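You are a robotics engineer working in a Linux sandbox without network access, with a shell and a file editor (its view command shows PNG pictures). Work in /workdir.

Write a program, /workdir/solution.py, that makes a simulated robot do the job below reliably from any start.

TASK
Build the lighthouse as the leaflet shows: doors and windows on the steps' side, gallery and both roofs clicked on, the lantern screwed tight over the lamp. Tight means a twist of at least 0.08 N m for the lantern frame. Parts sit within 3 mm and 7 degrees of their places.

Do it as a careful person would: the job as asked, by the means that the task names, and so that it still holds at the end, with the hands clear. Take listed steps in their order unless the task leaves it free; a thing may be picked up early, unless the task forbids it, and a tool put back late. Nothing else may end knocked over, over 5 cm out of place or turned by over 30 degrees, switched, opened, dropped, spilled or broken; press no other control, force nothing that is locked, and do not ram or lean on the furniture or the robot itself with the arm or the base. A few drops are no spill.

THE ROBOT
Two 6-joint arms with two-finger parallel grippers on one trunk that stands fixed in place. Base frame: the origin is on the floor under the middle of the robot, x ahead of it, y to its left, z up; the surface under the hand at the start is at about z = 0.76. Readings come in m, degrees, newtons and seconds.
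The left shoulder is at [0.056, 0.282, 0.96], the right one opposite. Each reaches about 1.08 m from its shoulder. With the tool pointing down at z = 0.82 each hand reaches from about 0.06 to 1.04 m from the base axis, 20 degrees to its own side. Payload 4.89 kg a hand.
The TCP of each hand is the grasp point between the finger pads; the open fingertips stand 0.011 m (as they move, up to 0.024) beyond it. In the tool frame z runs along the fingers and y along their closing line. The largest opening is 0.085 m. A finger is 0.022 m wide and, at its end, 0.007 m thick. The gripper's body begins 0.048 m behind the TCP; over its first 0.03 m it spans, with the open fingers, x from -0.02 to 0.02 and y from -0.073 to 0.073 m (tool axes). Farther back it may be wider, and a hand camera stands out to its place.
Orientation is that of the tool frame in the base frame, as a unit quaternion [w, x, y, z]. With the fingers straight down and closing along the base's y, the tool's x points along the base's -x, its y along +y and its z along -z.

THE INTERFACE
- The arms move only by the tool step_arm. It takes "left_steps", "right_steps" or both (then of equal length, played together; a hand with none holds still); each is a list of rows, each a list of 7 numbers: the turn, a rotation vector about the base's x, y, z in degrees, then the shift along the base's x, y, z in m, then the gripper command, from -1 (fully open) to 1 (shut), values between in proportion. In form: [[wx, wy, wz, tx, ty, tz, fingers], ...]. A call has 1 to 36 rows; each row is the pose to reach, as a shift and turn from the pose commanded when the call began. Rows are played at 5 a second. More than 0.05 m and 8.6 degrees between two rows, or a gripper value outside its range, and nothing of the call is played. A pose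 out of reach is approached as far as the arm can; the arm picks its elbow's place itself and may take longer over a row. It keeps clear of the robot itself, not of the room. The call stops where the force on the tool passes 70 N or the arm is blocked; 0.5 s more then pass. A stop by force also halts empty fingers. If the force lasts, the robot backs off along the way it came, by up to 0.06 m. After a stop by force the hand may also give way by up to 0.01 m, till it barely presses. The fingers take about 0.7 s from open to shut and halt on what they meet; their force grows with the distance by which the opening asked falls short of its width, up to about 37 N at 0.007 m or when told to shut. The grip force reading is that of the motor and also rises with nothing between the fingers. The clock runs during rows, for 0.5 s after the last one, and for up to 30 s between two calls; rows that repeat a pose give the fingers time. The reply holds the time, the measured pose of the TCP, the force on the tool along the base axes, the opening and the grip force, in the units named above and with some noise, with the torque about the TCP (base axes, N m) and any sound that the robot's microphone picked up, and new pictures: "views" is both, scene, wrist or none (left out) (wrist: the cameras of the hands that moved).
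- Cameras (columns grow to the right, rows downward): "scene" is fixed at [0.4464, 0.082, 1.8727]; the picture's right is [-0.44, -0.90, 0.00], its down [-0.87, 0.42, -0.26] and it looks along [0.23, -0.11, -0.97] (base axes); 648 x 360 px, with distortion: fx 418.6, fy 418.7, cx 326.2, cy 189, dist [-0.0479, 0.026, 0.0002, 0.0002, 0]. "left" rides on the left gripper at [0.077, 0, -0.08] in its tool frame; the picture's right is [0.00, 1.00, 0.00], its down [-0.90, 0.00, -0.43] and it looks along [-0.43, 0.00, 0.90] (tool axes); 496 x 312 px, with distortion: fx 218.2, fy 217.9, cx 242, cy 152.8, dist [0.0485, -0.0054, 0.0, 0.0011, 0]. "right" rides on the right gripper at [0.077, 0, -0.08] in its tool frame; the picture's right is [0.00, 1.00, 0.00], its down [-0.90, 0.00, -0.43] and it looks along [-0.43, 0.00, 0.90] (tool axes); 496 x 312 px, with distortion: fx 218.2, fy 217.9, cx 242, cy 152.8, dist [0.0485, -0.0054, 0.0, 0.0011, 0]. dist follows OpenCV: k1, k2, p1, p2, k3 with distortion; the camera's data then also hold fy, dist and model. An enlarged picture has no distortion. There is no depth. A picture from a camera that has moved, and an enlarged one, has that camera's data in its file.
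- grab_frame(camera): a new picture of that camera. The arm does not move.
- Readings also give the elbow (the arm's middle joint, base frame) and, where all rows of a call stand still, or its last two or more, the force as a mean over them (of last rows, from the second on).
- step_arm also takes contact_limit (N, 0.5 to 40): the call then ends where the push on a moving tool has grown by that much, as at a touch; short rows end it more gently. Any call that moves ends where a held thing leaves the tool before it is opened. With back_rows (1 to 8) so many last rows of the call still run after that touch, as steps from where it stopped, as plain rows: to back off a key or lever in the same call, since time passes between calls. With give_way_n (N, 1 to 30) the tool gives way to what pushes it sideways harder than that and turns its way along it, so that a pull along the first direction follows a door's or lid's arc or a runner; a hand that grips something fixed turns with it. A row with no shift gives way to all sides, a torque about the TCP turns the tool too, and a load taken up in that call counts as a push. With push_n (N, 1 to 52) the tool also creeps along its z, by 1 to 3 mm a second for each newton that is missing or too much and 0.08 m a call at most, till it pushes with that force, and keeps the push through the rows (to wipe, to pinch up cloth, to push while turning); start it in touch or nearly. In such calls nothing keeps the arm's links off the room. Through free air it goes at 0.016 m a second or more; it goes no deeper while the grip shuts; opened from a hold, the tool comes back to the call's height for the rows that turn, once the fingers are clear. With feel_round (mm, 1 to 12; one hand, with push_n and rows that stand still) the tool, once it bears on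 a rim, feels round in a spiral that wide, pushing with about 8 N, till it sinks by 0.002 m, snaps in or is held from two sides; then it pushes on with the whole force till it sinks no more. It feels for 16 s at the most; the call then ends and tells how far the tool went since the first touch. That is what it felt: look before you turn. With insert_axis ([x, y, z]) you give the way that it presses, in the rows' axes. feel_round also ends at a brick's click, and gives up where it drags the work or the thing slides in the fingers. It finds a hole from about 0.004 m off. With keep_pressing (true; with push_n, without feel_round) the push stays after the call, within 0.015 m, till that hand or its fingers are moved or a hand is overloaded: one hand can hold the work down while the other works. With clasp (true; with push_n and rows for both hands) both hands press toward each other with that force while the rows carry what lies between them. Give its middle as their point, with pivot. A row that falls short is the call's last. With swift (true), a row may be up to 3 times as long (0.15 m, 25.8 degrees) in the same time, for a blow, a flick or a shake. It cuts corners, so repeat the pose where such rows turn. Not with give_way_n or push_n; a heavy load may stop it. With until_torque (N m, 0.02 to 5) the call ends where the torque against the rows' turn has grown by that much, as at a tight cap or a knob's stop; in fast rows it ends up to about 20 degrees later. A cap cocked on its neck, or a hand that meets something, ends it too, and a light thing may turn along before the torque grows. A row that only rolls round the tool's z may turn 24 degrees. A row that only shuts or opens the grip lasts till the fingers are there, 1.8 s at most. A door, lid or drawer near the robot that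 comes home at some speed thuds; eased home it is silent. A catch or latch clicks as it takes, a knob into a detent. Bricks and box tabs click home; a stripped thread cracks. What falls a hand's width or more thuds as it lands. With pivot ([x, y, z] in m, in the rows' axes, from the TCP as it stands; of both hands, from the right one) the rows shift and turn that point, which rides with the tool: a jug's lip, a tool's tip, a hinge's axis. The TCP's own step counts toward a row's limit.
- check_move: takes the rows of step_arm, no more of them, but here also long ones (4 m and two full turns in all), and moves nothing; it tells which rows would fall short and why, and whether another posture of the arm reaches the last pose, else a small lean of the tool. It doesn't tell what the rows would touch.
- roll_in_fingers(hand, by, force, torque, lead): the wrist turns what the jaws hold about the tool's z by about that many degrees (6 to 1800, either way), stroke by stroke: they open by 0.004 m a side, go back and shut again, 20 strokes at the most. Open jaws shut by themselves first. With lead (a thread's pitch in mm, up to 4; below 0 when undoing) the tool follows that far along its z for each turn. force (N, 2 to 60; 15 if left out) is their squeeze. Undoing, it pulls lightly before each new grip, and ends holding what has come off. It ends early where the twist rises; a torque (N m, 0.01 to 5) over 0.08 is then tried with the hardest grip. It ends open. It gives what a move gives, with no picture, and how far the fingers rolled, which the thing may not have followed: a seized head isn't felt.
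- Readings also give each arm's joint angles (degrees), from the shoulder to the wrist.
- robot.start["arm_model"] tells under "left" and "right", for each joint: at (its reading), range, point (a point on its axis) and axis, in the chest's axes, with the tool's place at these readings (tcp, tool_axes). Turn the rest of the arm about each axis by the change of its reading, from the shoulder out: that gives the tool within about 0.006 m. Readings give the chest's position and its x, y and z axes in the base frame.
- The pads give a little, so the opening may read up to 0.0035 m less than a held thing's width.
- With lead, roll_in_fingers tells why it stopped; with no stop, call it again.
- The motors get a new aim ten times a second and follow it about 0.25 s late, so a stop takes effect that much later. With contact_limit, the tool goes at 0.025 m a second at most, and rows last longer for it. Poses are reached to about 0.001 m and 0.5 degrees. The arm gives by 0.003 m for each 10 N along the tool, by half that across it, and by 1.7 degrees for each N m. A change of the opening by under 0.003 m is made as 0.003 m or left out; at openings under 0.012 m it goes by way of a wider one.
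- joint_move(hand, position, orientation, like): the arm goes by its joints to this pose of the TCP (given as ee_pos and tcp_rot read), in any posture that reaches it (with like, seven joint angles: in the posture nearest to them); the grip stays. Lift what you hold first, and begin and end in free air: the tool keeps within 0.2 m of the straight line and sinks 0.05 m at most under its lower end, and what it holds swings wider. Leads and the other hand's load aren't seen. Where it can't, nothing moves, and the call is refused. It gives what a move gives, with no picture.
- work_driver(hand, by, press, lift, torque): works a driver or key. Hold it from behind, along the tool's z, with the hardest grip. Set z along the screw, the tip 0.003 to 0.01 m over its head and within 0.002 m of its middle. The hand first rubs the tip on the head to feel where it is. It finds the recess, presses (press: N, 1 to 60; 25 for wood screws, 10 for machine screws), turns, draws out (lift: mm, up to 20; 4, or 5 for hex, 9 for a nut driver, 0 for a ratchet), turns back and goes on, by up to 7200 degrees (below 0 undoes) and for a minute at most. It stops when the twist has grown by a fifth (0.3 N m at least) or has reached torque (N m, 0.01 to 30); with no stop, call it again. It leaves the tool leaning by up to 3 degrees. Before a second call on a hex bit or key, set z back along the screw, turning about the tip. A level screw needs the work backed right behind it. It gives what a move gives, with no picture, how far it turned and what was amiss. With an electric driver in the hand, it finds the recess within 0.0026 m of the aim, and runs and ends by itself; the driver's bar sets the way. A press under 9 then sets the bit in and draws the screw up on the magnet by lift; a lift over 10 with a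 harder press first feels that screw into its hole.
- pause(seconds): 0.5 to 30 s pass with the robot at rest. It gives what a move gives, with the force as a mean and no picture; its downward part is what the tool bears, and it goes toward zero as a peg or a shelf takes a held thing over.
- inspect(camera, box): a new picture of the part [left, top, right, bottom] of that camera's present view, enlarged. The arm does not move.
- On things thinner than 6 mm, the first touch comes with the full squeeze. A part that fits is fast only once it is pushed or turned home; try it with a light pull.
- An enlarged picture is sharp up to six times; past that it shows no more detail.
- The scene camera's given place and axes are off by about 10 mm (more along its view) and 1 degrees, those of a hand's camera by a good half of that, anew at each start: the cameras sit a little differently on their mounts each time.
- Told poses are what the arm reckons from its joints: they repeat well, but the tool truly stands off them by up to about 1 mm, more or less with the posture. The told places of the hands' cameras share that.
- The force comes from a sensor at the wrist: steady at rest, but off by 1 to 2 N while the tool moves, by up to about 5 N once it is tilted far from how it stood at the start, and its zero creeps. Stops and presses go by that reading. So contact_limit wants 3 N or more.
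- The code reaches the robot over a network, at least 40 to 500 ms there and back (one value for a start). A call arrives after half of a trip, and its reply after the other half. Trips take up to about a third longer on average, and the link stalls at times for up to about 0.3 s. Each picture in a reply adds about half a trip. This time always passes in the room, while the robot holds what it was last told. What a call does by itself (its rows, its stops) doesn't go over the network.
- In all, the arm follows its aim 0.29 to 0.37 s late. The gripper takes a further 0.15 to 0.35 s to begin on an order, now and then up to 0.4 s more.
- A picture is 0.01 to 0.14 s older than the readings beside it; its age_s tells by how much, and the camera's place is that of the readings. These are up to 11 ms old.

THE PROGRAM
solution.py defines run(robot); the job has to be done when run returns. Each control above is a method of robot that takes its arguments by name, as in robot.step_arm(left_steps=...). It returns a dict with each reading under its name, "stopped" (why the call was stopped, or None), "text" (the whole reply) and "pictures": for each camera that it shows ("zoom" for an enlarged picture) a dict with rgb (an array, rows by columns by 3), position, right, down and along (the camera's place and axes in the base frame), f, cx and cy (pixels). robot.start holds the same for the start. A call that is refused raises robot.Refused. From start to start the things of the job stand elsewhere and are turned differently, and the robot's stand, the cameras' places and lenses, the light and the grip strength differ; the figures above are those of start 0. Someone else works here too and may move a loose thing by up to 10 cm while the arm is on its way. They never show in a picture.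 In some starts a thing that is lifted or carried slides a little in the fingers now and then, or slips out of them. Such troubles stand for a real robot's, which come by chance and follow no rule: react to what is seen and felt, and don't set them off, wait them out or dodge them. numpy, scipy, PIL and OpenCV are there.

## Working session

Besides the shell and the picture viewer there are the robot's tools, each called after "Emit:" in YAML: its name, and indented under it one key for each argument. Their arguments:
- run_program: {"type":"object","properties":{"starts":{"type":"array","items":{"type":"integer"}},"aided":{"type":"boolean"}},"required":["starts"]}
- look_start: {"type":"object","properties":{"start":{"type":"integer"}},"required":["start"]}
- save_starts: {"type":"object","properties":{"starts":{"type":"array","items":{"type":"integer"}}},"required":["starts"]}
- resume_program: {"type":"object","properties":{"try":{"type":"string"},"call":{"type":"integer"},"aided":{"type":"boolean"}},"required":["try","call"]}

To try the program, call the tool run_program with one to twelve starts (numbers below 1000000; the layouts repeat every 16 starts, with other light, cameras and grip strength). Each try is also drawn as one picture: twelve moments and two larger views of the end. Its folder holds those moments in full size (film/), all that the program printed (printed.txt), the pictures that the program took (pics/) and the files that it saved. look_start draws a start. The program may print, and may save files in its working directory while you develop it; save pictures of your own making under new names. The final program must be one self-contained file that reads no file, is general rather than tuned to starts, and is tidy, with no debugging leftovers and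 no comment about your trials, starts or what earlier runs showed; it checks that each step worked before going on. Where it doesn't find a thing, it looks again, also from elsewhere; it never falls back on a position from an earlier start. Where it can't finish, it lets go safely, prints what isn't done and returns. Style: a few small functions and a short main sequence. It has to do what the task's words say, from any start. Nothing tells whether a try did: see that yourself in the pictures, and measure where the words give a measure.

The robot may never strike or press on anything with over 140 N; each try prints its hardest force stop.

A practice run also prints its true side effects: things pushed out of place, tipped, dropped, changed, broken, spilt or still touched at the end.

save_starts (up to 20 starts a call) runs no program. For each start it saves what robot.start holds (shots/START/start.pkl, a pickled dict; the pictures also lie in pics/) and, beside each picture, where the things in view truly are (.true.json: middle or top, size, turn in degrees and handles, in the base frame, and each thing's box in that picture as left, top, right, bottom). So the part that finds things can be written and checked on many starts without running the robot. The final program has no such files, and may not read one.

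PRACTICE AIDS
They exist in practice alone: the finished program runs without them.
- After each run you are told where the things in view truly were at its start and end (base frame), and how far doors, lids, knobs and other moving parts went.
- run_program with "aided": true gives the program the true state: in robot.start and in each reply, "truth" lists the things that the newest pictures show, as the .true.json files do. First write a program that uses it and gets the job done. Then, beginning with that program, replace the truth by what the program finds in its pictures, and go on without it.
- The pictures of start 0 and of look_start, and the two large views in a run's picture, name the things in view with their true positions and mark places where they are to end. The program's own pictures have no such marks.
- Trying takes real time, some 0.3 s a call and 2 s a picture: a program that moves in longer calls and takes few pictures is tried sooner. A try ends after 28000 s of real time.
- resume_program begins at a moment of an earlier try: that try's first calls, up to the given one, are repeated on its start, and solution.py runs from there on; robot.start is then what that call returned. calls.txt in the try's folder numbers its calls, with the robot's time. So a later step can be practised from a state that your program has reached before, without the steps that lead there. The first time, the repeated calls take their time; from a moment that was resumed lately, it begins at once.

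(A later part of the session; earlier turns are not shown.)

```bash
cd /workdir && ls && cat build.sh && wc -l src/* fake.py trace.py dv.py && cat src/a_geom.py src/b_shape.py src/c_parts.py
```

```text
ba.py
build.sh
dev.py
dims.pkl
dims.py
dv.py
fake.py
lib0.py
mounts.pkl
old
pics
proto_lib.py
runs
shots
solution.py
src
start0
t0.py
t_col.py
t_lay.py
t_rock.py
tile.py
trace.py
v
#!/bin/bash
# build.sh [extra files]: concatenates src/ (and dev add-ons) into solution.py
cd /workdir && cat src/*.py "$@" > solution.py && python -c "import solution" && wc -l solution.py
   95 src/a_geom.py
   87 src/b_shape.py
   88 src/c_parts.py
  221 src/d_see.py
   71 src/e_site.py
  157 src/f_arm.py
  114 src/g_find.py
  335 src/h_job.py
  166 fake.py
   51 trace.py
   28 dv.py
 1413 total
"""Builds the model lighthouse in the leaflet's order.

Shapes of the parts are fitted to the hand cameras' pictures, which are first calibrated on the rock.
Each part is found, stood up if need be, set in its place by touch, and looked at again.
"""
from collections import Counter
from functools import lru_cache
from itertools import product

import cv2
import numpy as np
from scipy.ndimage import maximum_filter1d
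from scipy.spatial import ConvexHull
from scipy.spatial.transform import Rotation

MM = 0.001
X, Y, Z = np.eye(3)
inv, norm = np.linalg.inv, np.linalg.norm
chance = np.random.default_rng(0)


class Mishap(Exception):
    """A step did not work."""


# ---------------------------------------------------------------- poses (4 x 4 matrices, or stacks of them)

def pose(position=(0, 0, 0), axes=np.eye(3)):
    T = np.zeros((*np.broadcast_shapes(np.shape(position)[:-1], axes.shape[:-2]), 4, 4))
    T[..., :3, :3], T[..., :3, 3], T[..., 3, 3] = axes, position, 1
    return T


def turn(axis, degrees=1):
    return pose(axes=Rotation.from_rotvec(np.multiply.outer(degrees, axis), degrees=True).as_matrix())


def rotation(T):
    """The rotation vector of a pose, in degrees."""
    return Rotation.from_matrix(T[..., :3, :3]).as_rotvec(degrees=True)


def apply(T, points):
    if np.ndim(points) == 1:
        return T[..., :3, :3] @ points + T[..., :3, 3]
    return points @ T[..., :3, :3].swapaxes(-1, -2) + T[..., None, :3, 3]


def unit(v):
    return v / (norm(v, axis=-1, keepdims=True) + 1e-12)


def angle(u, v):
    return np.degrees(np.arccos(np.clip((unit(u) * unit(v)).sum(-1), -1, 1)))


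def raised(T, height):
    return pose(np.multiply.outer(height, Z)) @ T


def nudge(T, shift, spin, about):
    """T shifted, and turned by a rotation vector (radians) about a point of its own."""
    centre = apply(T, about)
    return pose(centre + shift, Rotation.from_rotvec(spin).as_matrix()) @ pose(-centre) @ T


def yaw(T):
    return np.degrees(np.arctan2(T[..., 1, 0], T[..., 0, 0]))


def tilt(T):
    return angle(Z, T[..., :3, 2])


def level(T):
    return pose(T[:3, 3]) @ turn(Z, yaw(T))


def leaning(axis):
    """The rotation vector (degrees) that tips the vertical onto an axis."""
    return unit(np.cross(Z, axis)) * angle(Z, axis)[..., None]


DOWN = turn(Y, 180)


def tool_pose(terms):
    """The pose of a tool from its six terms: x, y, z, lean about x and y, azimuth."""
    terms = np.asarray(terms, float)
    return pose(terms[..., :3]) @ turn(terms[..., 3:] * (1, 1, 0)) @ turn(Z, terms[..., 5]) @ DOWN


def tool_terms(T):
    lean = leaning(-T[:3, 2])
    return np.r_[T[:3, 3], lean[:2], yaw(turn(-lean) @ T @ DOWN)]


# ---------------------------------------------------------------- shapes

PAINTS = "wnrkyspc"  # white, navy, red, black, yellow, stone, pale wood, cloth


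def polygon(sides, phase=0.0):
    a = (np.arange(sides) + phase) * 2 * np.pi / sides
    return np.c_[np.cos(a), np.sin(a)]


SQUARE, OCTAGON, ROUND = polygon(4, 0.5) * np.sqrt(2), polygon(8, 0.5) / np.cos(np.pi / 8), polygon(36)


def loft(outline, profile, paints, at=(0, 0, 0), twist=0):
    """A solid in mm: the outline scaled to each (rx, [ry,] z) of the profile, one paint a band."""
    rings = np.array([apply(turn(Z, twist * p[-1]), np.c_[outline * p[:-1], np.full(len(outline), p[-1])])
                      for p in profile])
    bands = [np.resize([PAINTS.index(c) for c in band], len(outline)) for band in paints]
    return (rings + at) * MM, np.resize(bands, (len(profile) - 1, len(outline)))


def post(outline, size, height, paint, at=(0, 0, 0), chamfer=0):
    size = np.broadcast_to(size, 2)
    profile = [(0, 0), (*size, 0), (*size, height - chamfer), (*(size - chamfer), height), (0, height)]
    return loft(outline, profile if chamfer else profile[:3] + profile[4:], paint, at)


def ring(inner, outer, low, high, paint):
    return loft(ROUND, [(inner, low), (outer, low), (outer, high), (inner, high), (inner, low)], paint)


class Shape:
    """The faces of some solids, with points spread over the faces and along the edges."""

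    def __init__(self, solids):
        quads, paints, pairs, ends = [], [], [], []
        for rings, paint in solids:
            beside = np.roll(rings, -1, axis=1)
            face = sum(map(len, quads)) + np.arange(paint.size).reshape(paint.shape)
            quads.append(np.stack([rings[:-1], beside[:-1], beside[1:], rings[1:]], 2).reshape(-1, 4, 3))
            paints.append(paint.ravel())
            pairs += [np.stack([face, np.roll(face, 1, axis)], -1).reshape(-1, 2) for axis in (0, 1)]
            ends += [quads[-1][:, [0, 1]], quads[-1][:, [3, 0]]]
        quads, self.paint, pairs, ends = map(np.concatenate, (quads, paints, pairs, ends))
        area = np.cross(quads[:, 2] - quads[:, 0], quads[:, 3] - quads[:, 1])
        self.normal = unit(area)
        self.triangles = np.concatenate([quads[:, :3], quads[:, [0, 2, 3]]])
        self.solids = [rings.reshape(-1, 3) for rings, _ in solids]
        self.hull = ConvexHull(np.concatenate(self.solids))
        self.corners = self.hull.points[self.hull.vertices]
        self.middle = (self.corners.min(0) + self.corners.max(0)) / 2
        self.radius = norm(self.corners - self.middle, axis=1).max()
        self.spread_over_faces(quads, norm(area, axis=1))
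        self.spread_along_edges(ends, pairs)

    def spread_over_faces(self, quads, area, count=1000):
        self.face = np.searchsorted(np.cumsum(area) / area.sum(), np.arange(0.5, count) * 0.618034 % 1)
        u, v = chance.random((2, count, 1))
        a, b, c, d = quads[self.face].swapaxes(0, 1)
        low, high = norm(a - b, axis=1)[:, None], norm(c - d, axis=1)[:, None]
        v = v * (low + high) / (low + np.sqrt(low ** 2 + v * (high ** 2 - low ** 2)))
        self.skin = (1 - v) * ((1 - u) * a + u * b) + v * ((1 - u) * d + u * c)

    def spread_along_edges(self, ends, pairs):
        along = ends[:, 1] - ends[:, 0]
        length = np.cumsum(norm(along, axis=1))
        place = np.arange(0.3 * MM, length[-1], self.radius / 28)
        edge = np.searchsorted(length, place)
        self.tangent, self.sides = unit(along[edge]), pairs[edge]
        self.edge_points = ends[edge, 1] - (length[edge] - place)[:, None] * self.tangent
        normals, paints = self.normal[self.sides], self.paint[self.sides]
        bend = angle(normals[:, 0], normals[:, 1])
        self.crisp = (bend > 32) | (paints[:, 0] != paints[:, 1])
        halo = self.edge_points + 4 * MM * unit(normals.sum(1))
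        outside = (halo @ self.hull.equations[:, :3].T + self.hull.equations[:, 3]).max(1) > MM
        pick = np.searchsorted(np.cumsum(bend * outside) / (bend * outside).sum(), np.arange(0.5, 500) * 0.618034 % 1)
        self.halo, self.halo_edge, self.halo_weight = halo[pick], pick, 1 / bend[pick]


def hidden(points, triangles):
    """Which points lie behind a triangle, seen from the origin."""
    facing = triangles[np.linalg.det(triangles) < -1e-12]
    weights = inv(facing.swapaxes(1, 2)).astype(np.float32) @ points.T.astype(np.float32)
    behind = weights.sum(1) > 1 + 0.8 * MM / norm(points, axis=1)
    return ((weights.min(1) > 0) & behind).any(0)


# ---------------------------------------------------------------- the kit and the hand (mm)

class Part(Shape):
    """A part of the kit. Its origin is the middle of its foot; doors and windows face its -y.

    base, seat: what it sits on, and its x and z on the rock. entry: how far above the seat it meets the base.
    widths: across the jaws, for even turns over half a round. band: between which heights it can be gripped.
    alike: in how many turns it looks nearly the same. ways: in how many turns it is right.
    """

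    def __init__(self, name, solids, base=None, seat=(0, 0), entry=0, widths=(), band=(0, 0), alike=1, ways=1, clicks=False):
        super().__init__(solids)
        self.name, self.base, self.seat = name, base, pose(np.array([seat[0], 0, seat[1]]) * MM)
        self.entry, self.widths, self.band = entry * MM, np.array(widths) * MM, np.array(band) * MM
        self.alike, self.ways, self.clicks = alike, ways, clicks


def opening(x, y, z, half, height, paint):
    """A door or window: a frame of that paint round a navy pane."""
    return [post(SQUARE, (half, 1.5), height, paint, (x, y + 1.5, z)),
            post(SQUARE, (half - 1.5, 0.5), height - 3, "n", (x, y + 0.3, z + 1.5))]


def peg(z, half=8, height=12, outline=SQUARE, x=0):
    return post(outline, half, height, "p", (x, 0, z), 2)


def socket(half, paint, x=0):
    return post(SQUARE, half, 0.2, paint, (x, 0, -0.05))


def drum(name, foot, top, phase, top_peg, base, z):
    profile = [(0, 0), *zip(np.linspace(foot, top, 9), np.linspace(0, 52, 9)), (0, 52)]
    body = loft(polygon(36, phase / 10), profile, ["w", *["n" * 9 + "w" * 9] * 8, "w"], twist=2.77)
    solids = [body, top_peg, socket(8.3, "w"), *opening(0, -(foot + top) / 2 - 1.1, 17.2, 6.15, 17.4, "r")]
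    return Part(name, solids, base, (-40, z), 12, [foot + top] * 12, (20, 42), alike=2)


BOARD = Part("board", [post(SQUARE, (120, 155), 9, "p")])
ROCK = Part("rock", [
    loft(np.sign(polygon(48)) * abs(polygon(48)) ** 0.77,
         [(0, 0), (99.4, 59.7, 0), (100.4, 62.8, 6.1), (98, 61.4, 16.5), (90.3, 56.2, 24), (0, 24)], "s"),
    peg(24, x=-40), *[post(polygon(16), 4, 11, "p", (x, 0, 24), 1.6) for x in (32, 58)],
    post(SQUARE, (11, 12.6), 24.6, "w", (-40, -46.6, 0)), post(SQUARE, (11, 4.2), 11.8, "w", (-40, -62, 0))], alike=2)
COTTAGE = Part("cottage", [
    post(SQUARE, (28, 20), 30, "w"), peg(30, 6, 8), socket(4.3, "w", -13), socket(4.3, "w", 13),
    *opening(-12, -21.3, 0.5, 6.6, 20.6, "w"), *opening(12, -21.3, 11, 7, 14, "r")],
    ROCK, (45, 24), 11, (40, 56), (6, 28), alike=2)
ROOF = Part("cottage roof", [loft(SQUARE, [(0, 0), (31, 24, 0), (31, 24, 8), (31, 0.01, 24.9)], "r")],
            COTTAGE, (45, 54), 8, (48, 62), (2, 8), ways=2, clicks=True)
PLINTH = Part("plinth", [
    loft(OCTAGON, [(0, 0), (28.3, 0), (28.3, 25), (28.3, 30), (0, 30)], "rrww"), peg(30), socket(8.3, "r"),
    *opening(0, -29.5, 1.4, 7, 21.3, "w")], ROCK, (-40, 24), 12, [56.6] * 4, (7, 28), alike=8)
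WIDE = drum("wide drum", 26.6, 23.35, 90.5, peg(52), PLINTH, 54)
MIDDLE = drum("middle drum", 23.35, 20.05, 54.5, peg(52), WIDE, 106)
NARROW = drum("narrow drum", 20.05, 16.75, 18.5, peg(52, 7, 10, ROUND), MIDDLE, 158)
GALLERY = Part("gallery", [
    loft(ROUND, [(0, 10), (7.3, 10), (7.3, 0), (17, 0), (27.5, 11), (27.5, 20), (8.6, 20), (8.6, 13), (0, 13)], "wwwwkkkk"),
    ring(8.6, 11.2, 20, 26, "y"), ring(25.7, 26.7, 28.2, 29.2, "k")],
    NARROW, (-40, 210), 10, [55] * 12, (8, 20), ways=24, clicks=True)
LAMP = Part("lamp", [loft(polygon(24), [(0, 0), (7.2, 0), (8, 0.8), (8, 23.2), (7.2, 24), (3, 24), (5.4, 28.1),
                                        (4.6, 31.9), (0.5, 37.4), (0, 37.4)], "y")],
            GALLERY, (-40, 223), 13, [16] * 12, (15, 23), ways=24)
FRAME = Part("lantern frame", [ring(12.1, 16.5, 0, 8, "r"), ring(12.1, 16.5, 31, 36, "r")],
             GALLERY, (-40, 230), 14, [33] * 12, (13, 35), ways=24)
CAP = Part("pointed roof", [loft(ROUND, [(0, 5), (17, 5), (17, 0), (20.45, 0), (20.45, 10), (4.2, 23.5), (2.2, 26.9),
                                         (4.2, 30.7), (0.5, 37.7), (0, 37.7)], "k")],
           FRAME, (-40, 261), 5, [41] * 12, (2, 10), ways=24, clicks=True)
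LEAFLET_ORDER = COTTAGE, ROOF, PLINTH, WIDE, MIDDLE, NARROW, GALLERY, LAMP, FRAME, CAP

OPEN, PAD = 85 * MM, 11 * MM  # the widest opening; half a finger's width


def fingertips(width):
    """How far the fingertips stand beyond the TCP at an opening."""
    return np.sqrt((57.15 * MM) ** 2 - (width / 2 - 5.3 * MM) ** 2) - 32.6 * MM


@lru_cache(None)
def gripper(millimetres):
    """The gripper with its camera at an opening, in the tool frame."""
    tip, half = fingertips(millimetres * MM) / MM, millimetres / 2
    fingers = [post(SQUARE, size, height, "k", (0, side * (half + out), tip - back)) for side in (-1, 1)
               for size, height, out, back in (((11, 3.7), 37.5, 3.7, 37.5), ((7.5, 3.5), 33, 11, 37.5), ((19, 12), 20, 15, 57))]
    links = post(SQUARE, (20, max(half + 31, 62)), 50, "k", (0, 0, -98))
    return Shape([*fingers, links, post(OCTAGON, 42, 130, "k", (0, 0, -202)), post(SQUARE, (80, 22), 37, "k", (25, 0, -115))])
```

```bash
cd /workdir && cat src/d_see.py src/e_site.py
```

```text
# ---------------------------------------------------------------- pictures

COLOURS = [("w", 200, 195, 185), ("w", 150, 140, 125), ("w", 250, 250, 245), ("n", 28, 30, 85), ("n", 45, 60, 90), ("r", 190, 35, 30), ("r", 170, 55, 40),
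           ("r", 110, 20, 18), ("k", 35, 32, 30), ("k", 65, 58, 52), ("y", 205, 150, 20), ("y", 240, 220, 120), ("s", 135, 128, 115),
           ("p", 215, 180, 122), ("p", 150, 115, 72), ("c", 22, 80, 150), ("c", 10, 42, 85)]


def colour_features(rgb):
    log = np.log(np.asarray(rgb, np.float32) + 12)
    return np.stack([(log[..., 0] - log[..., 1]) / 0.08, (log[..., 2] - log[..., 1]) / 0.10, log.mean(-1) / 0.3], -1)


def paint_shares(rgb):
    """For each paint, how likely each pixel is to show it."""
    features = colour_features(rgb)
    shares = np.zeros((len(PAINTS), *rgb.shape[:2]), np.float32)
    for paint, *colour in COLOURS:
        shares[PAINTS.index(paint)] += (1 + ((features - colour_features(colour)) ** 2).sum(-1) / 4) ** -3
    return shares / shares.sum(0)


def told_place(picture):
    axes = np.column_stack([picture[name] for name in ("right", "down", "along")])
    return pose(picture["position"], Rotation.from_matrix(axes).as_matrix())


class Shot:
    """An enlarged picture. mount, shared by a camera's shots, corrects its told place.

    screens are shapes, with their poses, that may stand in the way; those nearer than depth are blanked out.
    """

    def __init__(self, picture, mount, screens=(), depth=np.inf):
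        self.f, self.centre = picture["f"], np.float32([picture["cx"], picture["cy"]])
        self.told, self.mount = told_place(picture), mount
        self.rgb = cv2.GaussianBlur(picture["rgb"].astype(np.float32), (0, 0), 0.8)
        self.size, self.screens = np.array(self.rgb.shape[1::-1]), np.zeros((0, 3, 3))
        blank = np.pad(np.zeros(self.size[::-1] - 2, np.uint8), 1, constant_values=1)
        for shape, T in screens:
            triangles = apply(inv(self.camera) @ T, shape.triangles)
            outlines = self.pixels(triangles)
            matter = (outlines.max(1) > 0).all(1) & (outlines.min(1) < self.size).all(1) & (np.linalg.det(triangles) < 0)
            self.screens = np.concatenate([self.screens, apply(self.camera, triangles[matter])])
            for outline in outlines[matter & (triangles[..., 2].min(1) > 0.01) & (triangles[..., 2].max(1) < depth)]:
                cv2.fillConvexPoly(blank, outline.astype(np.int32), 1)
        self.shares = paint_shares(self.rgb) - 2 * blank

    @property
    def camera(self):
        return self.told @ self.mount

    def pixels(self, points):
        """Where points, given in the camera's frame, appear."""
        return points[..., :2] * (self.f / np.maximum(points[..., 2:], 0.01)) + self.centre

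    def sees(self, points, shape, T):
        """Which points of a shape at T, both in the camera's frame, are in plain view."""
        pixels = self.pixels(points)
        inside = ((pixels > 3) & (pixels < self.size - 4)).all(-1)
        return inside & ~hidden(points, np.concatenate([apply(T, shape.triangles), apply(inv(self.camera), self.screens)]))

    def share(self, paint, pixels):
        """The share of a paint at pixels; less 2 where the picture ends or is screened."""
        u, v = (np.clip(pixels[..., i] + 0.5, 0, int(self.size[i]) - 1).astype(np.int32) for i in (0, 1))
        return self.shares.take((paint * self.size[1] + v) * self.size[0] + u)


# ---------------------------------------------------------------- searching pictures by colour

def likeness(shape, shots, poses, count=150):
    """For each pose, how far the shape's paints show within its outline and end there (up to 1)."""
    skin, face, halo, edge = shape.skin[:count], shape.face[:count], shape.halo[:count], shape.halo_edge[:count]
    shown, seen = np.zeros((2, 2, len(poses)))
    for shot in shots:
        T = (inv(shot.camera) @ poses).astype(np.float32)
        eye = -(T[:, None, :3, 3] @ T[:, :3, :3])[:, 0]
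        front, *sides = [eye @ np.float32(shape.normal[faces].T) - np.float32(shape.normal[faces] * points).sum(1)
                         for faces, points in [(face, skin), *((s, shape.edge_points[edge]) for s in shape.sides[edge].T)]]
        outline = (sides[0] * sides[1] < 0) * np.float32(shape.halo_weight[:count])
        for i, (points, faces, weight) in enumerate([(skin, face, front.clip(0)), (halo, shape.sides[edge, 0], outline)]):
            share = shot.share(shape.paint[faces], shot.pixels(apply(T, np.float32(points))))
            weight = weight * (share >= 0) / (weight.sum(1, keepdims=True) + 1e-9)
            shown[i] += (weight * share).sum(1)
            seen[i] += weight.sum(1)
    return shown[0] / (seen[0] + 0.2) - 0.6 * shown[1] / (seen[1] + 0.01)


def evolve(shape, shots, poses, spread, swing, rounds=9):
    """The best pose, and its likeness, among ever smaller changes (m, degrees) of the best ones so far."""
    for size in 0.75 ** np.arange(rounds):
        best = poses[np.argsort(-likeness(shape, shots, poses))[:20]]
        shift, spin = chance.normal(size=(2, 200, 3)) * chance.uniform(0.2, 1, (2, 200, 1)) * size
        poses = np.concatenate([best, nudge(best.repeat(10, 0), shift * spread, np.radians(spin * swing), shape.middle)])
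    scores = likeness(shape, shots, poses, 500)
    return scores.max(), poses[scores.argmax()]


def resting(shape, places, attitudes=np.eye(4)):
    """Poses of a shape that rests on these places in these attitudes, turned at random."""
    T = pose(axes=(turn(Z, chance.uniform(0, 360, len(places))) @ attitudes)[:, :3, :3])
    lowest = (T[:, 2, :3] @ shape.corners.T).min(1)
    return pose(places - apply(T, shape.middle) * (1, 1, 0) - np.outer(lowest, Z)) @ T


def any_attitudes(count):
    """Standing, leaning, lying and overturned attitudes, at random."""
    least, most = np.array([(0, 0), (0, 0), (0, 0), (0, 35), (0, 35), (87, 95), (87, 95), (120, 180)])[chance.integers(8, size=count)].T
    return turn(X, chance.uniform(least, most)) @ turn(Z, chance.uniform(0, 360, count))


def scattered(shape, T, spread, swing, count=400):
    """Poses at random round T (m, degrees)."""
    shift, spin = chance.normal(size=(2, count, 3))
    return nudge(T, shift * spread, np.radians(spin * swing), shape.middle)


# ---------------------------------------------------------------- fitting a shape to the edges in pictures

def visible_edges(shot, shape, T):
    """Edge points in view: index, place and direction across in the picture, paints before and after."""
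    T = inv(shot.camera) @ T
    points = apply(T, shape.edge_points)
    front = np.einsum("nsk,nk->ns", shape.normal[shape.sides] @ T[:3, :3].T, points) < 0
    index = np.flatnonzero((front[:, 0] != front[:, 1]) | (front[:, 0] & shape.crisp))
    index = index[shot.sees(points[index], shape, T)]
    pixels = shot.pixels(points[index])
    along = unit(shot.pixels(points[index] + 0.1 * MM * shape.tangent[index] @ T[:3, :3].T) - pixels)
    return index, pixels, along[:, ::-1] * (-1, 1), np.where(front[index], shape.paint[shape.sides[index]], -1)


def match_edges(shot, shape, T, reach):
    """Looks across each visible edge, as far as reach, for the edge in the picture, and says how clear it is."""
    index, pixels, across, paints = visible_edges(shot, shape, T)
    if not len(index):
        return index, pixels, across, np.zeros(0)
    span = max(reach * shot.f / norm(apply(T, shape.middle) - shot.camera[:3, 3]), 2)
    steps = np.arange(-int(span) - 2, int(span) + 3)
    line = pixels[:, None] + steps[:, None] * across[:, None]
    lines = [np.float32(line + side * across[:, None, ::-1] * (-1, 1)) for side in (-1.5, 0, 1.5)]
    colour = np.sqrt(np.mean([cv2.remap(shot.rgb, at, None, cv2.INTER_LINEAR, None, cv2.BORDER_REPLICATE) for at in lines], 0) + 10)
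    slope = norm(colour[:, 2:] - colour[:, :-2], axis=2)
    before, here, after = slope[:, :-2], slope[:, 1:-1], slope[:, 2:]
    score = (here >= before) * (here > after) * here ** 2 / (here ** 2 + 0.35 ** 2)
    for side, shift in ((0, -2.5), (1, 2.5)):
        share = shot.share(paints[:, side, None], line[:, 2:-2] + shift * across[:, None]) % 2
        score *= np.where(paints[:, side, None] < 0, 1, 0.3 + 0.7 * np.minimum(2.5 * share, 1))
    rows, best = np.arange(len(index)), (score * np.exp(-(steps[2:-2] / span) ** 2) * here ** 0.25).argmax(1)
    before, here, after = before[rows, best], here[rows, best], after[rows, best]
    offset = steps[2:-2][best] + np.clip((after - before) / (4 * here - 2 * before - 2 * after + 1e-6), -0.5, 0.5)
    return index, pixels + offset[:, None] * across, across, score[rows, best]


def edge_errors(shot, shape, T, match):
    """How far matched edges lie off (m), and how that changes with the shape's and the camera's pose."""
    index, found, across, _ = match
    world = apply(T, shape.edge_points[index])
    points = apply(inv(shot.camera), world)
    error = ((shot.pixels(points) - found) * across).sum(1) * points[:, 2] / shot.f
    push = np.c_[across, -(across * points[:, :2]).sum(1) / points[:, 2]]
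    push_world = push @ shot.camera[:3, :3].T
    return error, np.c_[push_world, np.cross(world - apply(T, shape.middle), push_world), -push, -np.cross(points, push)]


def weighed(shots, shape, T, matches, slack):
    """The errors of all matches, their slopes, and weights that fall off beyond the slack."""
    error, slopes = map(np.concatenate, zip(*[edge_errors(shot, shape, T, m) for shot, m in zip(shots, matches)]))
    return error, slopes, np.concatenate([m[3] for m in matches]) / (1 + (error / slack) ** 2)


def fit(shape, shots, T, reaches=(4, 2.5, 1.5, 1, 0.7), fixed=()):
    """The pose near T at which the shape's edges meet the pictures'. fixed: shifts (0-2) and turns (3-5) to leave out."""
    damping = np.diag(np.repeat([0.2, 0.2 * shape.radius ** 2], 3) + 1e9 * np.isin(range(6), fixed))
    for reach in np.multiply(reaches, MM):
        matches = [match_edges(shot, shape, T, reach) for shot in shots]
        for _ in range(3):
            error, slopes, weight = weighed(shots, shape, T, matches, 0.4 * reach)
            J = slopes[:, :6]
            step = np.linalg.solve(J.T * weight @ J + damping, -J.T @ (weight * error))
            T = nudge(T, step[:3], step[3:], shape.middle)
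    return T


def agreement(shape, shots, T):
    """For each edge point that should be in view, how well the pictures show it there (0 to 1)."""
    return weighed(shots, shape, T, [match_edges(shot, shape, T, MM) for shot in shots], 0.5 * MM)[2]


def evidence(shape, shots, T):
    """How well edges and paints bear a pose out, from about 0 to 1."""
    edges = agreement(shape, shots, T)
    return (edges.sum() / (len(edges) + 20) + likeness(shape, shots, T[None], 500)[0]) / 2


def front_found(shape, shots, T):
    """Of the turns in which a shape looks alike, the one that shows its front, and its lead over the next."""
    turns = [fit(shape, shots, T @ turn(Z, 360 * i / shape.alike), (2, 1, 0.7)) for i in range(shape.alike)]
    votes = np.array([(agreement(shape, shots, T) - 0.35).sum() for T in turns] + [-np.inf])
    return turns[votes.argmax()], votes.max() - np.sort(votes)[-2]


def locate(shape, shots, poses):
    """The pose that explains the pictures best, searched from these poses along three different axes."""
    rivals = []
    for _ in range(3):
        rivals.append(fit(shape, shots, evolve(shape, shots, poses, 6 * MM, 20)[1]))
        poses = poses[angle(poses[:, :3, 2], rivals[-1][:3, 2]) > 45]
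    return max(rivals, key=lambda T: evidence(shape, shots, T))


def fit_mount(shape, shots, poses):
    """Corrects the camera's mount so that a shape's poses, fitted shot by shot, become one, and returns that."""
    matches = [match_edges(shot, shape, T, MM) for shot, T in zip(shots, poses)]
    T, mount = poses[0], shots[0].mount
    for slack in np.geomspace(20 * MM, 0.4 * MM, 10):
        error, J, weight = weighed(shots, shape, T, matches, slack)
        step = np.linalg.solve(J.T * weight @ J + 1e-6 * np.eye(12), -J.T @ (weight * error))
        T = nudge(T, step[:3], step[3:6], shape.middle)
        mount[:] = mount @ nudge(np.eye(4), step[6:9], step[9:], np.zeros(3))
    return T


# ---------------------------------------------------------------- the table and what stands on it

class Site:
    """Where the boards, the rock and the parts are, which parts are in place, and which are clicked or screwed on."""

    def __init__(self):
        self.table, self.boards, self.poses, self.built, self.fast = 0.76, [], {}, [], set()

    def things(self, *but):
        return [(BOARD, T) for T in self.boards] + [(part, T) for part, T in self.poses.items() if part not in but]

    def loose(self):
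        return [part for part in LEAFLET_ORDER if part not in self.built]

    def middle(self, part):
        return apply(self.poses[part], part.middle)

    def back(self):
        """The x behind which the leaflet and the rest of the table's things begin."""
        return 15 * MM + max((apply(T, shape.corners)[:, 0].max() for shape, T in self.things(*LEAFLET_ORDER)), default=0.7)

    def seat(self, part):
        """A part's place: on its base, and turned like the rock."""
        T = self.poses[ROCK] @ part.seat
        T[:2, 3] = (self.poses[part.base] @ inv(part.base.seat) @ part.seat)[:2, 3]
        return T

    def twist(self, part):
        period = 360 / part.ways
        return (yaw(inv(self.poses[ROCK]) @ self.poses[part]) + period / 2) % period - period / 2

    def is_seated(self, part):
        off = inv(self.seat(part)) @ self.poses[part]
        return norm(off[:3, 3]) < 2.5 * MM and tilt(off) < 4 and (part.ways > 2 or abs(self.twist(part)) < 6)


class Ground:
    """A site's heights, spread sideways by each of some margins. Behind and beside its things it is taken to rise."""

    CELL, MARGINS = 2 * MM, (0, 1, 2, 4, 7, 12)

    def __init__(self, site, *but):
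        x, y = np.arange(650)[:, None] * self.CELL, np.arange(-500, 500) * self.CELL
        sides = [T[1, 3] + side * (shape.radius + 0.08) for shape, T in site.things() for side in (-1, 1)] or [0]
        rise = 1.37 * np.maximum(x - site.back(), np.clip(np.maximum(min(sides) - y, y - max(sides)), 0, 0.065))
        for part in site.poses.keys() & LEAFLET_ORDER:
            cv2.circle(rise, self.cells(site.middle(part)).tolist(), int(part.radius / self.CELL) + 10, 0, -1)
        height = np.float32(site.table + rise)
        solids = [apply(T, solid) for shape, T in site.things(*but) for solid in shape.solids]
        tops = np.zeros_like(height)
        for solid in sorted(solids, key=lambda solid: solid[:, 2].max()):
            cv2.fillConvexPoly(tops, cv2.convexHull(self.cells(solid)), solid[:, 2].max())
        discs = [cv2.getStructuringElement(cv2.MORPH_ELLIPSE, (2 * margin + 1,) * 2) for margin in self.MARGINS]
        self.maps = np.array([cv2.dilate(np.maximum(height, tops), disc) for disc in discs])

    def cells(self, points):
        return np.clip(points[..., 1::-1] / self.CELL + (500.5, 0.5), 0, (999, 649)).astype(np.int32)

    def heights(self, points):
        """The height under each point, for each margin."""
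        cells = self.cells(points)
        return self.maps[:, cells[..., 1], cells[..., 0]]

    def clearance(self, points):
        """How far each set of points stands above the ground, for each margin."""
        return (points[..., 2] - self.heights(points)).min(-1)

    def under(self, points):
        return np.c_[points[:, :2], self.heights(points)[0]]
```

```bash
cd /workdir && cat src/f_arm.py src/g_find.py
```

```text
# ---------------------------------------------------------------- an arm

GAP, APPROACH = 10 * MM, 55 * MM  # the jaws open by GAP round a part, and come straight from APPROACH away
BALL = 0.065 * np.r_[[-Z], *(np.c_[polygon(12) * np.cos(a), np.full(12, -np.sin(a))] for a in (0, 0.5, 1))]


def posture(side, T):
    """For tool poses: middles of the wrist and forearm, the arm's heading, the wrist's roll, and the arm's stretch."""
    shoulder, wrist = np.array([0.06, 0.42 * side, 0.96]), apply(T, -0.242 * Z)
    x, y, _ = np.moveaxis(wrist - shoulder, -1, 0)
    heading = np.degrees(np.arctan2(y, x) + side * np.arcsin(np.minimum(0.134 / np.hypot(x, y), 1)))
    across = turn(Z, heading)[..., :3, 1]
    ahead = unit(np.cross(T[..., :3, 2], across))
    roll = np.degrees(np.arctan2(-(ahead * T[..., :3, 1]).sum(-1), -(ahead * T[..., :3, 0]).sum(-1)))
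    knuckle = wrist - 0.1 * ahead
    forearm = knuckle + 0.127 * side * across
    middles = [wrist, knuckle, *(forearm + share * (shoulder - forearm) for share in (0, 0.12, 0.24, 0.36))]
    return np.stack(middles, -2), heading, roll, norm(forearm - shoulder, axis=-1)


@lru_cache(None)
def gripper_points(*openings):
    shapes = [gripper(millimetres) for millimetres in openings]
    return np.concatenate([points for shape in shapes for points in (*shape.solids, shape.edge_points[::3], shape.skin[:250])])


class Arm:
    """An arm with its gripper and camera. part is what it holds, hold that part's pose in the tool frame."""

    def __init__(self, robot, site, name, side):
        self.robot, self.site, self.name, self.side, self.readings = robot, site, name, side, robot.start
        self.lens = robot.start["pictures"][name]
        self.eye, self.mount = inv(self.tool) @ told_place(self.lens), np.eye(4)
        self.opening, self.part, self.hold, self.sounds, self.sightings = OPEN, None, None, "", []

    @property
    def tool(self):
        w, x, y, z = self.readings[f"{self.name}_tcp_rot"]
        return pose(self.readings[f"{self.name}_ee_pos"], Rotation.from_quat([x, y, z, w]).as_matrix())

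    @property
    def width(self):
        return self.readings[f"{self.name}_gripper_width"]

    @property
    def held(self):
        return self.tool @ self.hold

    def terms(self, T):
        """A pose's terms, with the azimuth wound as the wrist is."""
        terms, (_, heading, roll, _) = tool_terms(T), posture(self.side, T)
        terms[5] += 360 * round((heading + roll - terms[5]) / 360)
        return terms

    def body(self, poses, points):
        """Where the arm's lower links, and some points of the tool frame, are at each pose."""
        links = posture(self.side, poses)[0][:, :, None] + BALL
        return np.concatenate([apply(poses, points), links.reshape(len(poses), 6 * len(BALL), 3)], 1)

    def reaches(self, poses):
        _, _, roll, stretch = posture(self.side, poses)
        return (abs(roll) < 165) & (stretch > 0.26) & (stretch < 0.8) & (tilt(poses) > 124)

    def room(self, ground, poses, width):
        """By how many margins the arm is clear at each pose, with the jaws round this width; 0 where it can't get."""
        able, room = self.reaches(poses), np.zeros(len(poses))
        if able.any():
            points = self.body(poses[able], gripper_points(round(width / MM), round((width + GAP) / MM)))
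            room[able] = (ground.clearance(points) > 0.6 * MM).sum(0)
        return room

    def play(self, poses, **options):
        """Plays tool poses as rows, and returns why they were cut short, if they were."""
        for first in range(0, len(poses), 20):
            some, start, width = poses[first:first + 20], self.tool, self.width
            fingers = np.full(len(some), 1 - 2 * self.opening / OPEN)
            rows = np.c_[rotation(some @ inv(start)), some[:, :3, 3] - start[:3, 3], fingers].round(5)
            try:
                self.readings = self.robot.step_arm(**{f"{self.name}_steps": rows.tolist()}, **options)
            except self.robot.Refused as refusal:
                raise Mishap(f"a move was refused: {refusal}")
            self.sounds += self.readings["text"].partition("heard:")[2].partition("\n")[0]
            stopped = self.readings["stopped"] or ""
            if self.part and self.opening == 0 and ("left the tool" in stopped or self.width < min(width / 2, 8 * MM)):
                self.site.poses.pop(self.part)
                self.part = None
                raise Mishap("it slipped out of the fingers")
            if stopped:
                return stopped

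    def follow(self, waypoints, step=0.035, **options):
        """Goes straight from waypoint to waypoint (tool terms), and comes to rest."""
        terms = np.array([self.terms(self.tool), *waypoints])
        change = np.diff(terms, axis=0)
        rows = np.maximum(norm(change[:, :3], axis=1) / step, (norm(change[:, 3:5], axis=1) + abs(change[:, 5])) / 8)
        rows = np.r_[0, rows.cumsum()]
        marks = np.r_[np.linspace(0, rows[-1], int(rows[-1]) + 2)[1:], rows[-1], rows[-1]]
        return self.play(tool_pose(np.column_stack([np.interp(marks, rows, column) for column in terms.T])), **options)

    def move(self, goal, step=0.035, **options):
        return self.follow([self.terms(goal)], step, **options)

    def ease(self, goal):
        """Goes straight to a pose, where nothing should be met on the way."""
        if self.move(goal, 5 * MM, contact_limit=8) and norm((self.tool - goal)[:3, 3]) > 3 * MM:
            raise Mishap("something was in the way")

    def travel(self, goal):
        """Goes to a pose, or as close above it as is free, over whatever is in the way."""
        path = np.linspace(self.terms(self.tool), self.terms(goal), 80)
        points = gripper_points(round(self.width / MM), round(max(self.opening, self.width) / MM))
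        if self.part:
            points = np.r_[points, apply(self.hold, np.r_[self.part.corners, self.part.skin[:100]])]
        clear = Ground(self.site, self.part).clearance(self.body(tool_pose(path), points))[-1]
        need = maximum_filter1d(path[:, 2] + np.maximum(0.02 - clear, 0), 3)
        path[:, 2] = np.minimum(np.maximum.accumulate(need), np.maximum.accumulate(need[::-1])[::-1])
        if self.follow(path) or norm(self.tool[:3, 3] - path[-1, :3]) > 0.01:
            raise Mishap(f"the {self.name} arm did not get where it was sent")

    def jaws(self, opening):
        self.opening = min(opening, OPEN)
        self.play(self.tool[None])

    def press(self, newtons):
        self.play(self.tool[None].repeat(7, 0), push_n=newtons)

    def let_go(self):
        """Opens the jaws a little and draws them back."""
        if self.part:
            self.site.poses[self.part], self.part = self.held, None
        if self.opening == 0:
            self.jaws(self.width + GAP)
        self.move(self.tool @ pose(-APPROACH * Z), 0.015)

    def park(self):
        home = tool_pose([0.45, 0.48 * self.side, 1.08, 0, 0, 0])
        if norm((self.tool - home)[:3, 3]) > 0.02:
            self.travel(home)

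    def viewpoint(self, target, distance, roll, lean=0):
        """A tool pose from which the camera sees a point aslant. A lean (degrees) makes the view flatter."""
        azimuth = posture(self.side, pose(target) @ DOWN)[1] + roll
        seen = self.eye[:3, 3] + distance * apply(turn(Y, -33), Z)
        return pose(target) @ turn(Z, azimuth) @ DOWN @ turn(Y, -lean) @ pose(-seen)

    def look(self, target=None, radius=np.inf, at=None):
        """A shot of the camera's whole view, or of a ball round a target. at is the part that is looked at."""
        size, f = np.array(self.lens["rgb"].shape[1::-1]), self.lens["f"]
        seen = Z if target is None else apply(inv(self.tool @ self.eye @ self.mount), target)
        span = size * np.clip(2 * f * radius / seen[2] / size[1], 1 / 6, 1)
        corner = np.clip(f * seen[:2] / seen[2] + (self.lens["cx"], self.lens["cy"]) - span / 2, 0, size - span)
        picture = self.robot.inspect(camera=self.name, box=np.r_[corner, corner + span].astype(int).tolist())["pictures"]["zoom"]
        screens = [(part, self.site.poses[part]) for part in self.site.built] + [(gripper(round(self.width / MM)), self.tool)]
        screens += [(self.part, self.held)] if self.part else []
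        return Shot(picture, self.mount, [screen for screen in screens if screen[0] is not at], seen[2])


# ---------------------------------------------------------------- finding things

def lookout(arm, x, y):
    """A wide shot from high above a point, a little different each time."""
    arm.opening = OPEN
    arm.travel(tool_pose([x, y, 1.07, 0, 0, 0] + chance.uniform(-1, 1, 6) * (0.015, 0.015, 0, 0, 0, 8)))
    return arm.look()


def view(arm, shape, target, radius, distance, roll, lean=0):
    arm.opening = OPEN
    arm.travel(arm.viewpoint(target, distance, roll, lean))
    return arm.look(target, radius, shape)


def spot_rock(arm, x, y):
    site, shots = arm.site, [lookout(arm, x, y)]
    places = chance.uniform((x - 0.15, y - 0.35, site.table), (x + 0.35, y + 0.35, site.table), (5000, 3))
    score, site.poses[ROCK] = evolve(ROCK, shots, resting(ROCK, places), 15 * MM, 20 * Z)
    if score < 0.15:
        raise Mishap("the rock is not to be seen")


def calibrate(arm):
    """Finds how the camera sits on its mount, and just where the rock is, from five views of the rock."""
    site, rock = arm.site, arm.site.poses[ROCK]
    shots = [view(arm, ROCK, site.middle(ROCK), 0.11, 0.26, roll, lean)
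             for roll, lean in ((125, -8), (60, -35), (0, 15), (-60, -35), (-125, -8))]
    rivals = []
    for guess in (rock, rock @ turn(Z, 180)):
        arm.mount[:] = np.eye(4)
        rough = [evolve(ROCK, [shot], scattered(ROCK, guess, 12 * MM, 6 * Z), 8 * MM, 5 * Z)[1] for shot in shots]
        T = fit_mount(ROCK, shots, [fit(ROCK, [shot], T, (8, 5, 3, 2, 1), (3, 4)) for shot, T in zip(shots, rough)])
        for _ in range(3):
            T = fit_mount(ROCK, shots, [fit(ROCK, [shot], T, (3, 1.5, 1)) for shot in shots])
        rivals.append((agreement(ROCK, shots, T).mean(), T, arm.mount.copy()))
    score, T, arm.mount[:] = max(rivals, key=lambda rival: rival[0])
    if score < 0.3:
        raise Mishap("the views of the rock do not agree")
    site.poses[ROCK], site.table = level(T), T[2, 3]


def find_board(arm, shots):
    site = arm.site
    places = site.poses[ROCK][:3, 3] + chance.uniform((-0.2, 0.2, 0), (0.2, 0.5, 0), (1500, 3)) * (1, arm.side, 1)
    T = evolve(BOARD, shots, resting(BOARD, places), 25 * MM * (X + Y), 20 * Z)[1]
    T = fit(BOARD, shots, T, (15, 8, 5, 3, 2), (2, 3, 4))
    if likeness(BOARD, shots, T[None])[0] < 0.5:
        raise Mishap(f"the {arm.name} board is not to be seen")
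    return T


def side_shots(arm):
    x, y, _ = arm.site.poses[ROCK][:3, 3]
    return [lookout(arm, x + ahead, y + out * arm.side) for ahead, out in ((0.04, 0.16), (-0.04, 0.48), (-0.12, 0.3))]


def sightings(arm, shots):
    """The likeliest three places of each loose part on an arm's side: likeness, part and pose."""
    site, found = arm.site, []
    x, y, z = site.poses[ROCK][:3, 3]
    places = chance.uniform((x - 0.32, -0.1, z), (site.back() + 0.05, 0.7, z), (15000, 3)) * (1, arm.side, 1) + y * Y
    places = Ground(site, *site.loose()).under(places)
    for part in site.loose():
        poses = resting(part, places, any_attitudes(len(places)))
        poses = poses[np.argsort(-likeness(part, shots, poses, 24))[:1500]]
        for _ in range(3):
            score, T = evolve(part, shots, poses[:300], 6 * MM * np.array([1, 1, 0.4]), 25, 7)
            found.append((score, part, T))
            poses = poses[norm(apply(poses, part.middle) - apply(T, part.middle), axis=1) > part.radius + 0.01]
    return found


def assign(site, arms):
    """Gives each loose part the likeliest of its sightings that no likelier one has taken."""
    taken = []
    for part in site.loose():
        site.poses.pop(part, None)
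    for score, part, T in sorted(sum((arm.sightings for arm in arms), []), key=lambda sighting: -sighting[0]):
        middle = apply(T, part.middle)
        if part not in site.poses and score > 0.1 and all(norm(middle - other) > 0.03 for other in taken):
            site.poses[part] = T
            taken.append(middle)


def examine(arm, part):
    """Finds just how a part lies, from three sides."""
    site, target = arm.site, arm.site.middle(part)
    rolls = np.array([125, 0, -125]) + chance.uniform(-25, 25)
    rolls = rolls if posture(arm.side, arm.tool)[2] > 0 else rolls[::-1]
    shots = [view(arm, part, target, part.radius + 0.018, 0.2, roll) for roll in rolls]
    places = Ground(site, *site.loose()).under(target + chance.normal(size=(1500, 3)) * 7 * MM)
    poses = np.r_[resting(part, places, any_attitudes(len(places))), scattered(part, site.poses[part], 4 * MM, 20)]
    T, lead = front_found(part, shots, locate(part, shots, poses))
    if min(evidence(part, [shot], T) for shot in shots) < 0.25:
        del site.poses[part]
        raise Mishap("it is not where it was seen")
    site.poses[part] = T
    if lead < 10 and tilt(T) < 45:
        raise Mishap("its front is not clear")


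def measure(arm, part, T, fixed=(), around=None):
    """A part's pose near T, from one enlarged picture."""
    target, radius = (apply(T, part.middle), part.radius + 5 * MM) if around is None else (around, 0.045)
    shots, fixed = [arm.look(target, radius, part)], (*fixed, *[5] * (part.ways > 2))
    free = ~np.isin(range(6), fixed)
    rough = evolve(part, shots, scattered(part, T, 3 * MM * free[:3], 6 * free[3:]), 2 * MM * free[:3], 4 * free[3:], 5)[1]
    T = max((fit(part, shots, start, fixed=fixed) for start in (T, rough)), key=lambda T: agreement(part, shots, T).mean())
    if agreement(part, shots, T).mean() < 0.3:
        raise Mishap(f"the {part.name} is not where it should be")
    return T
```

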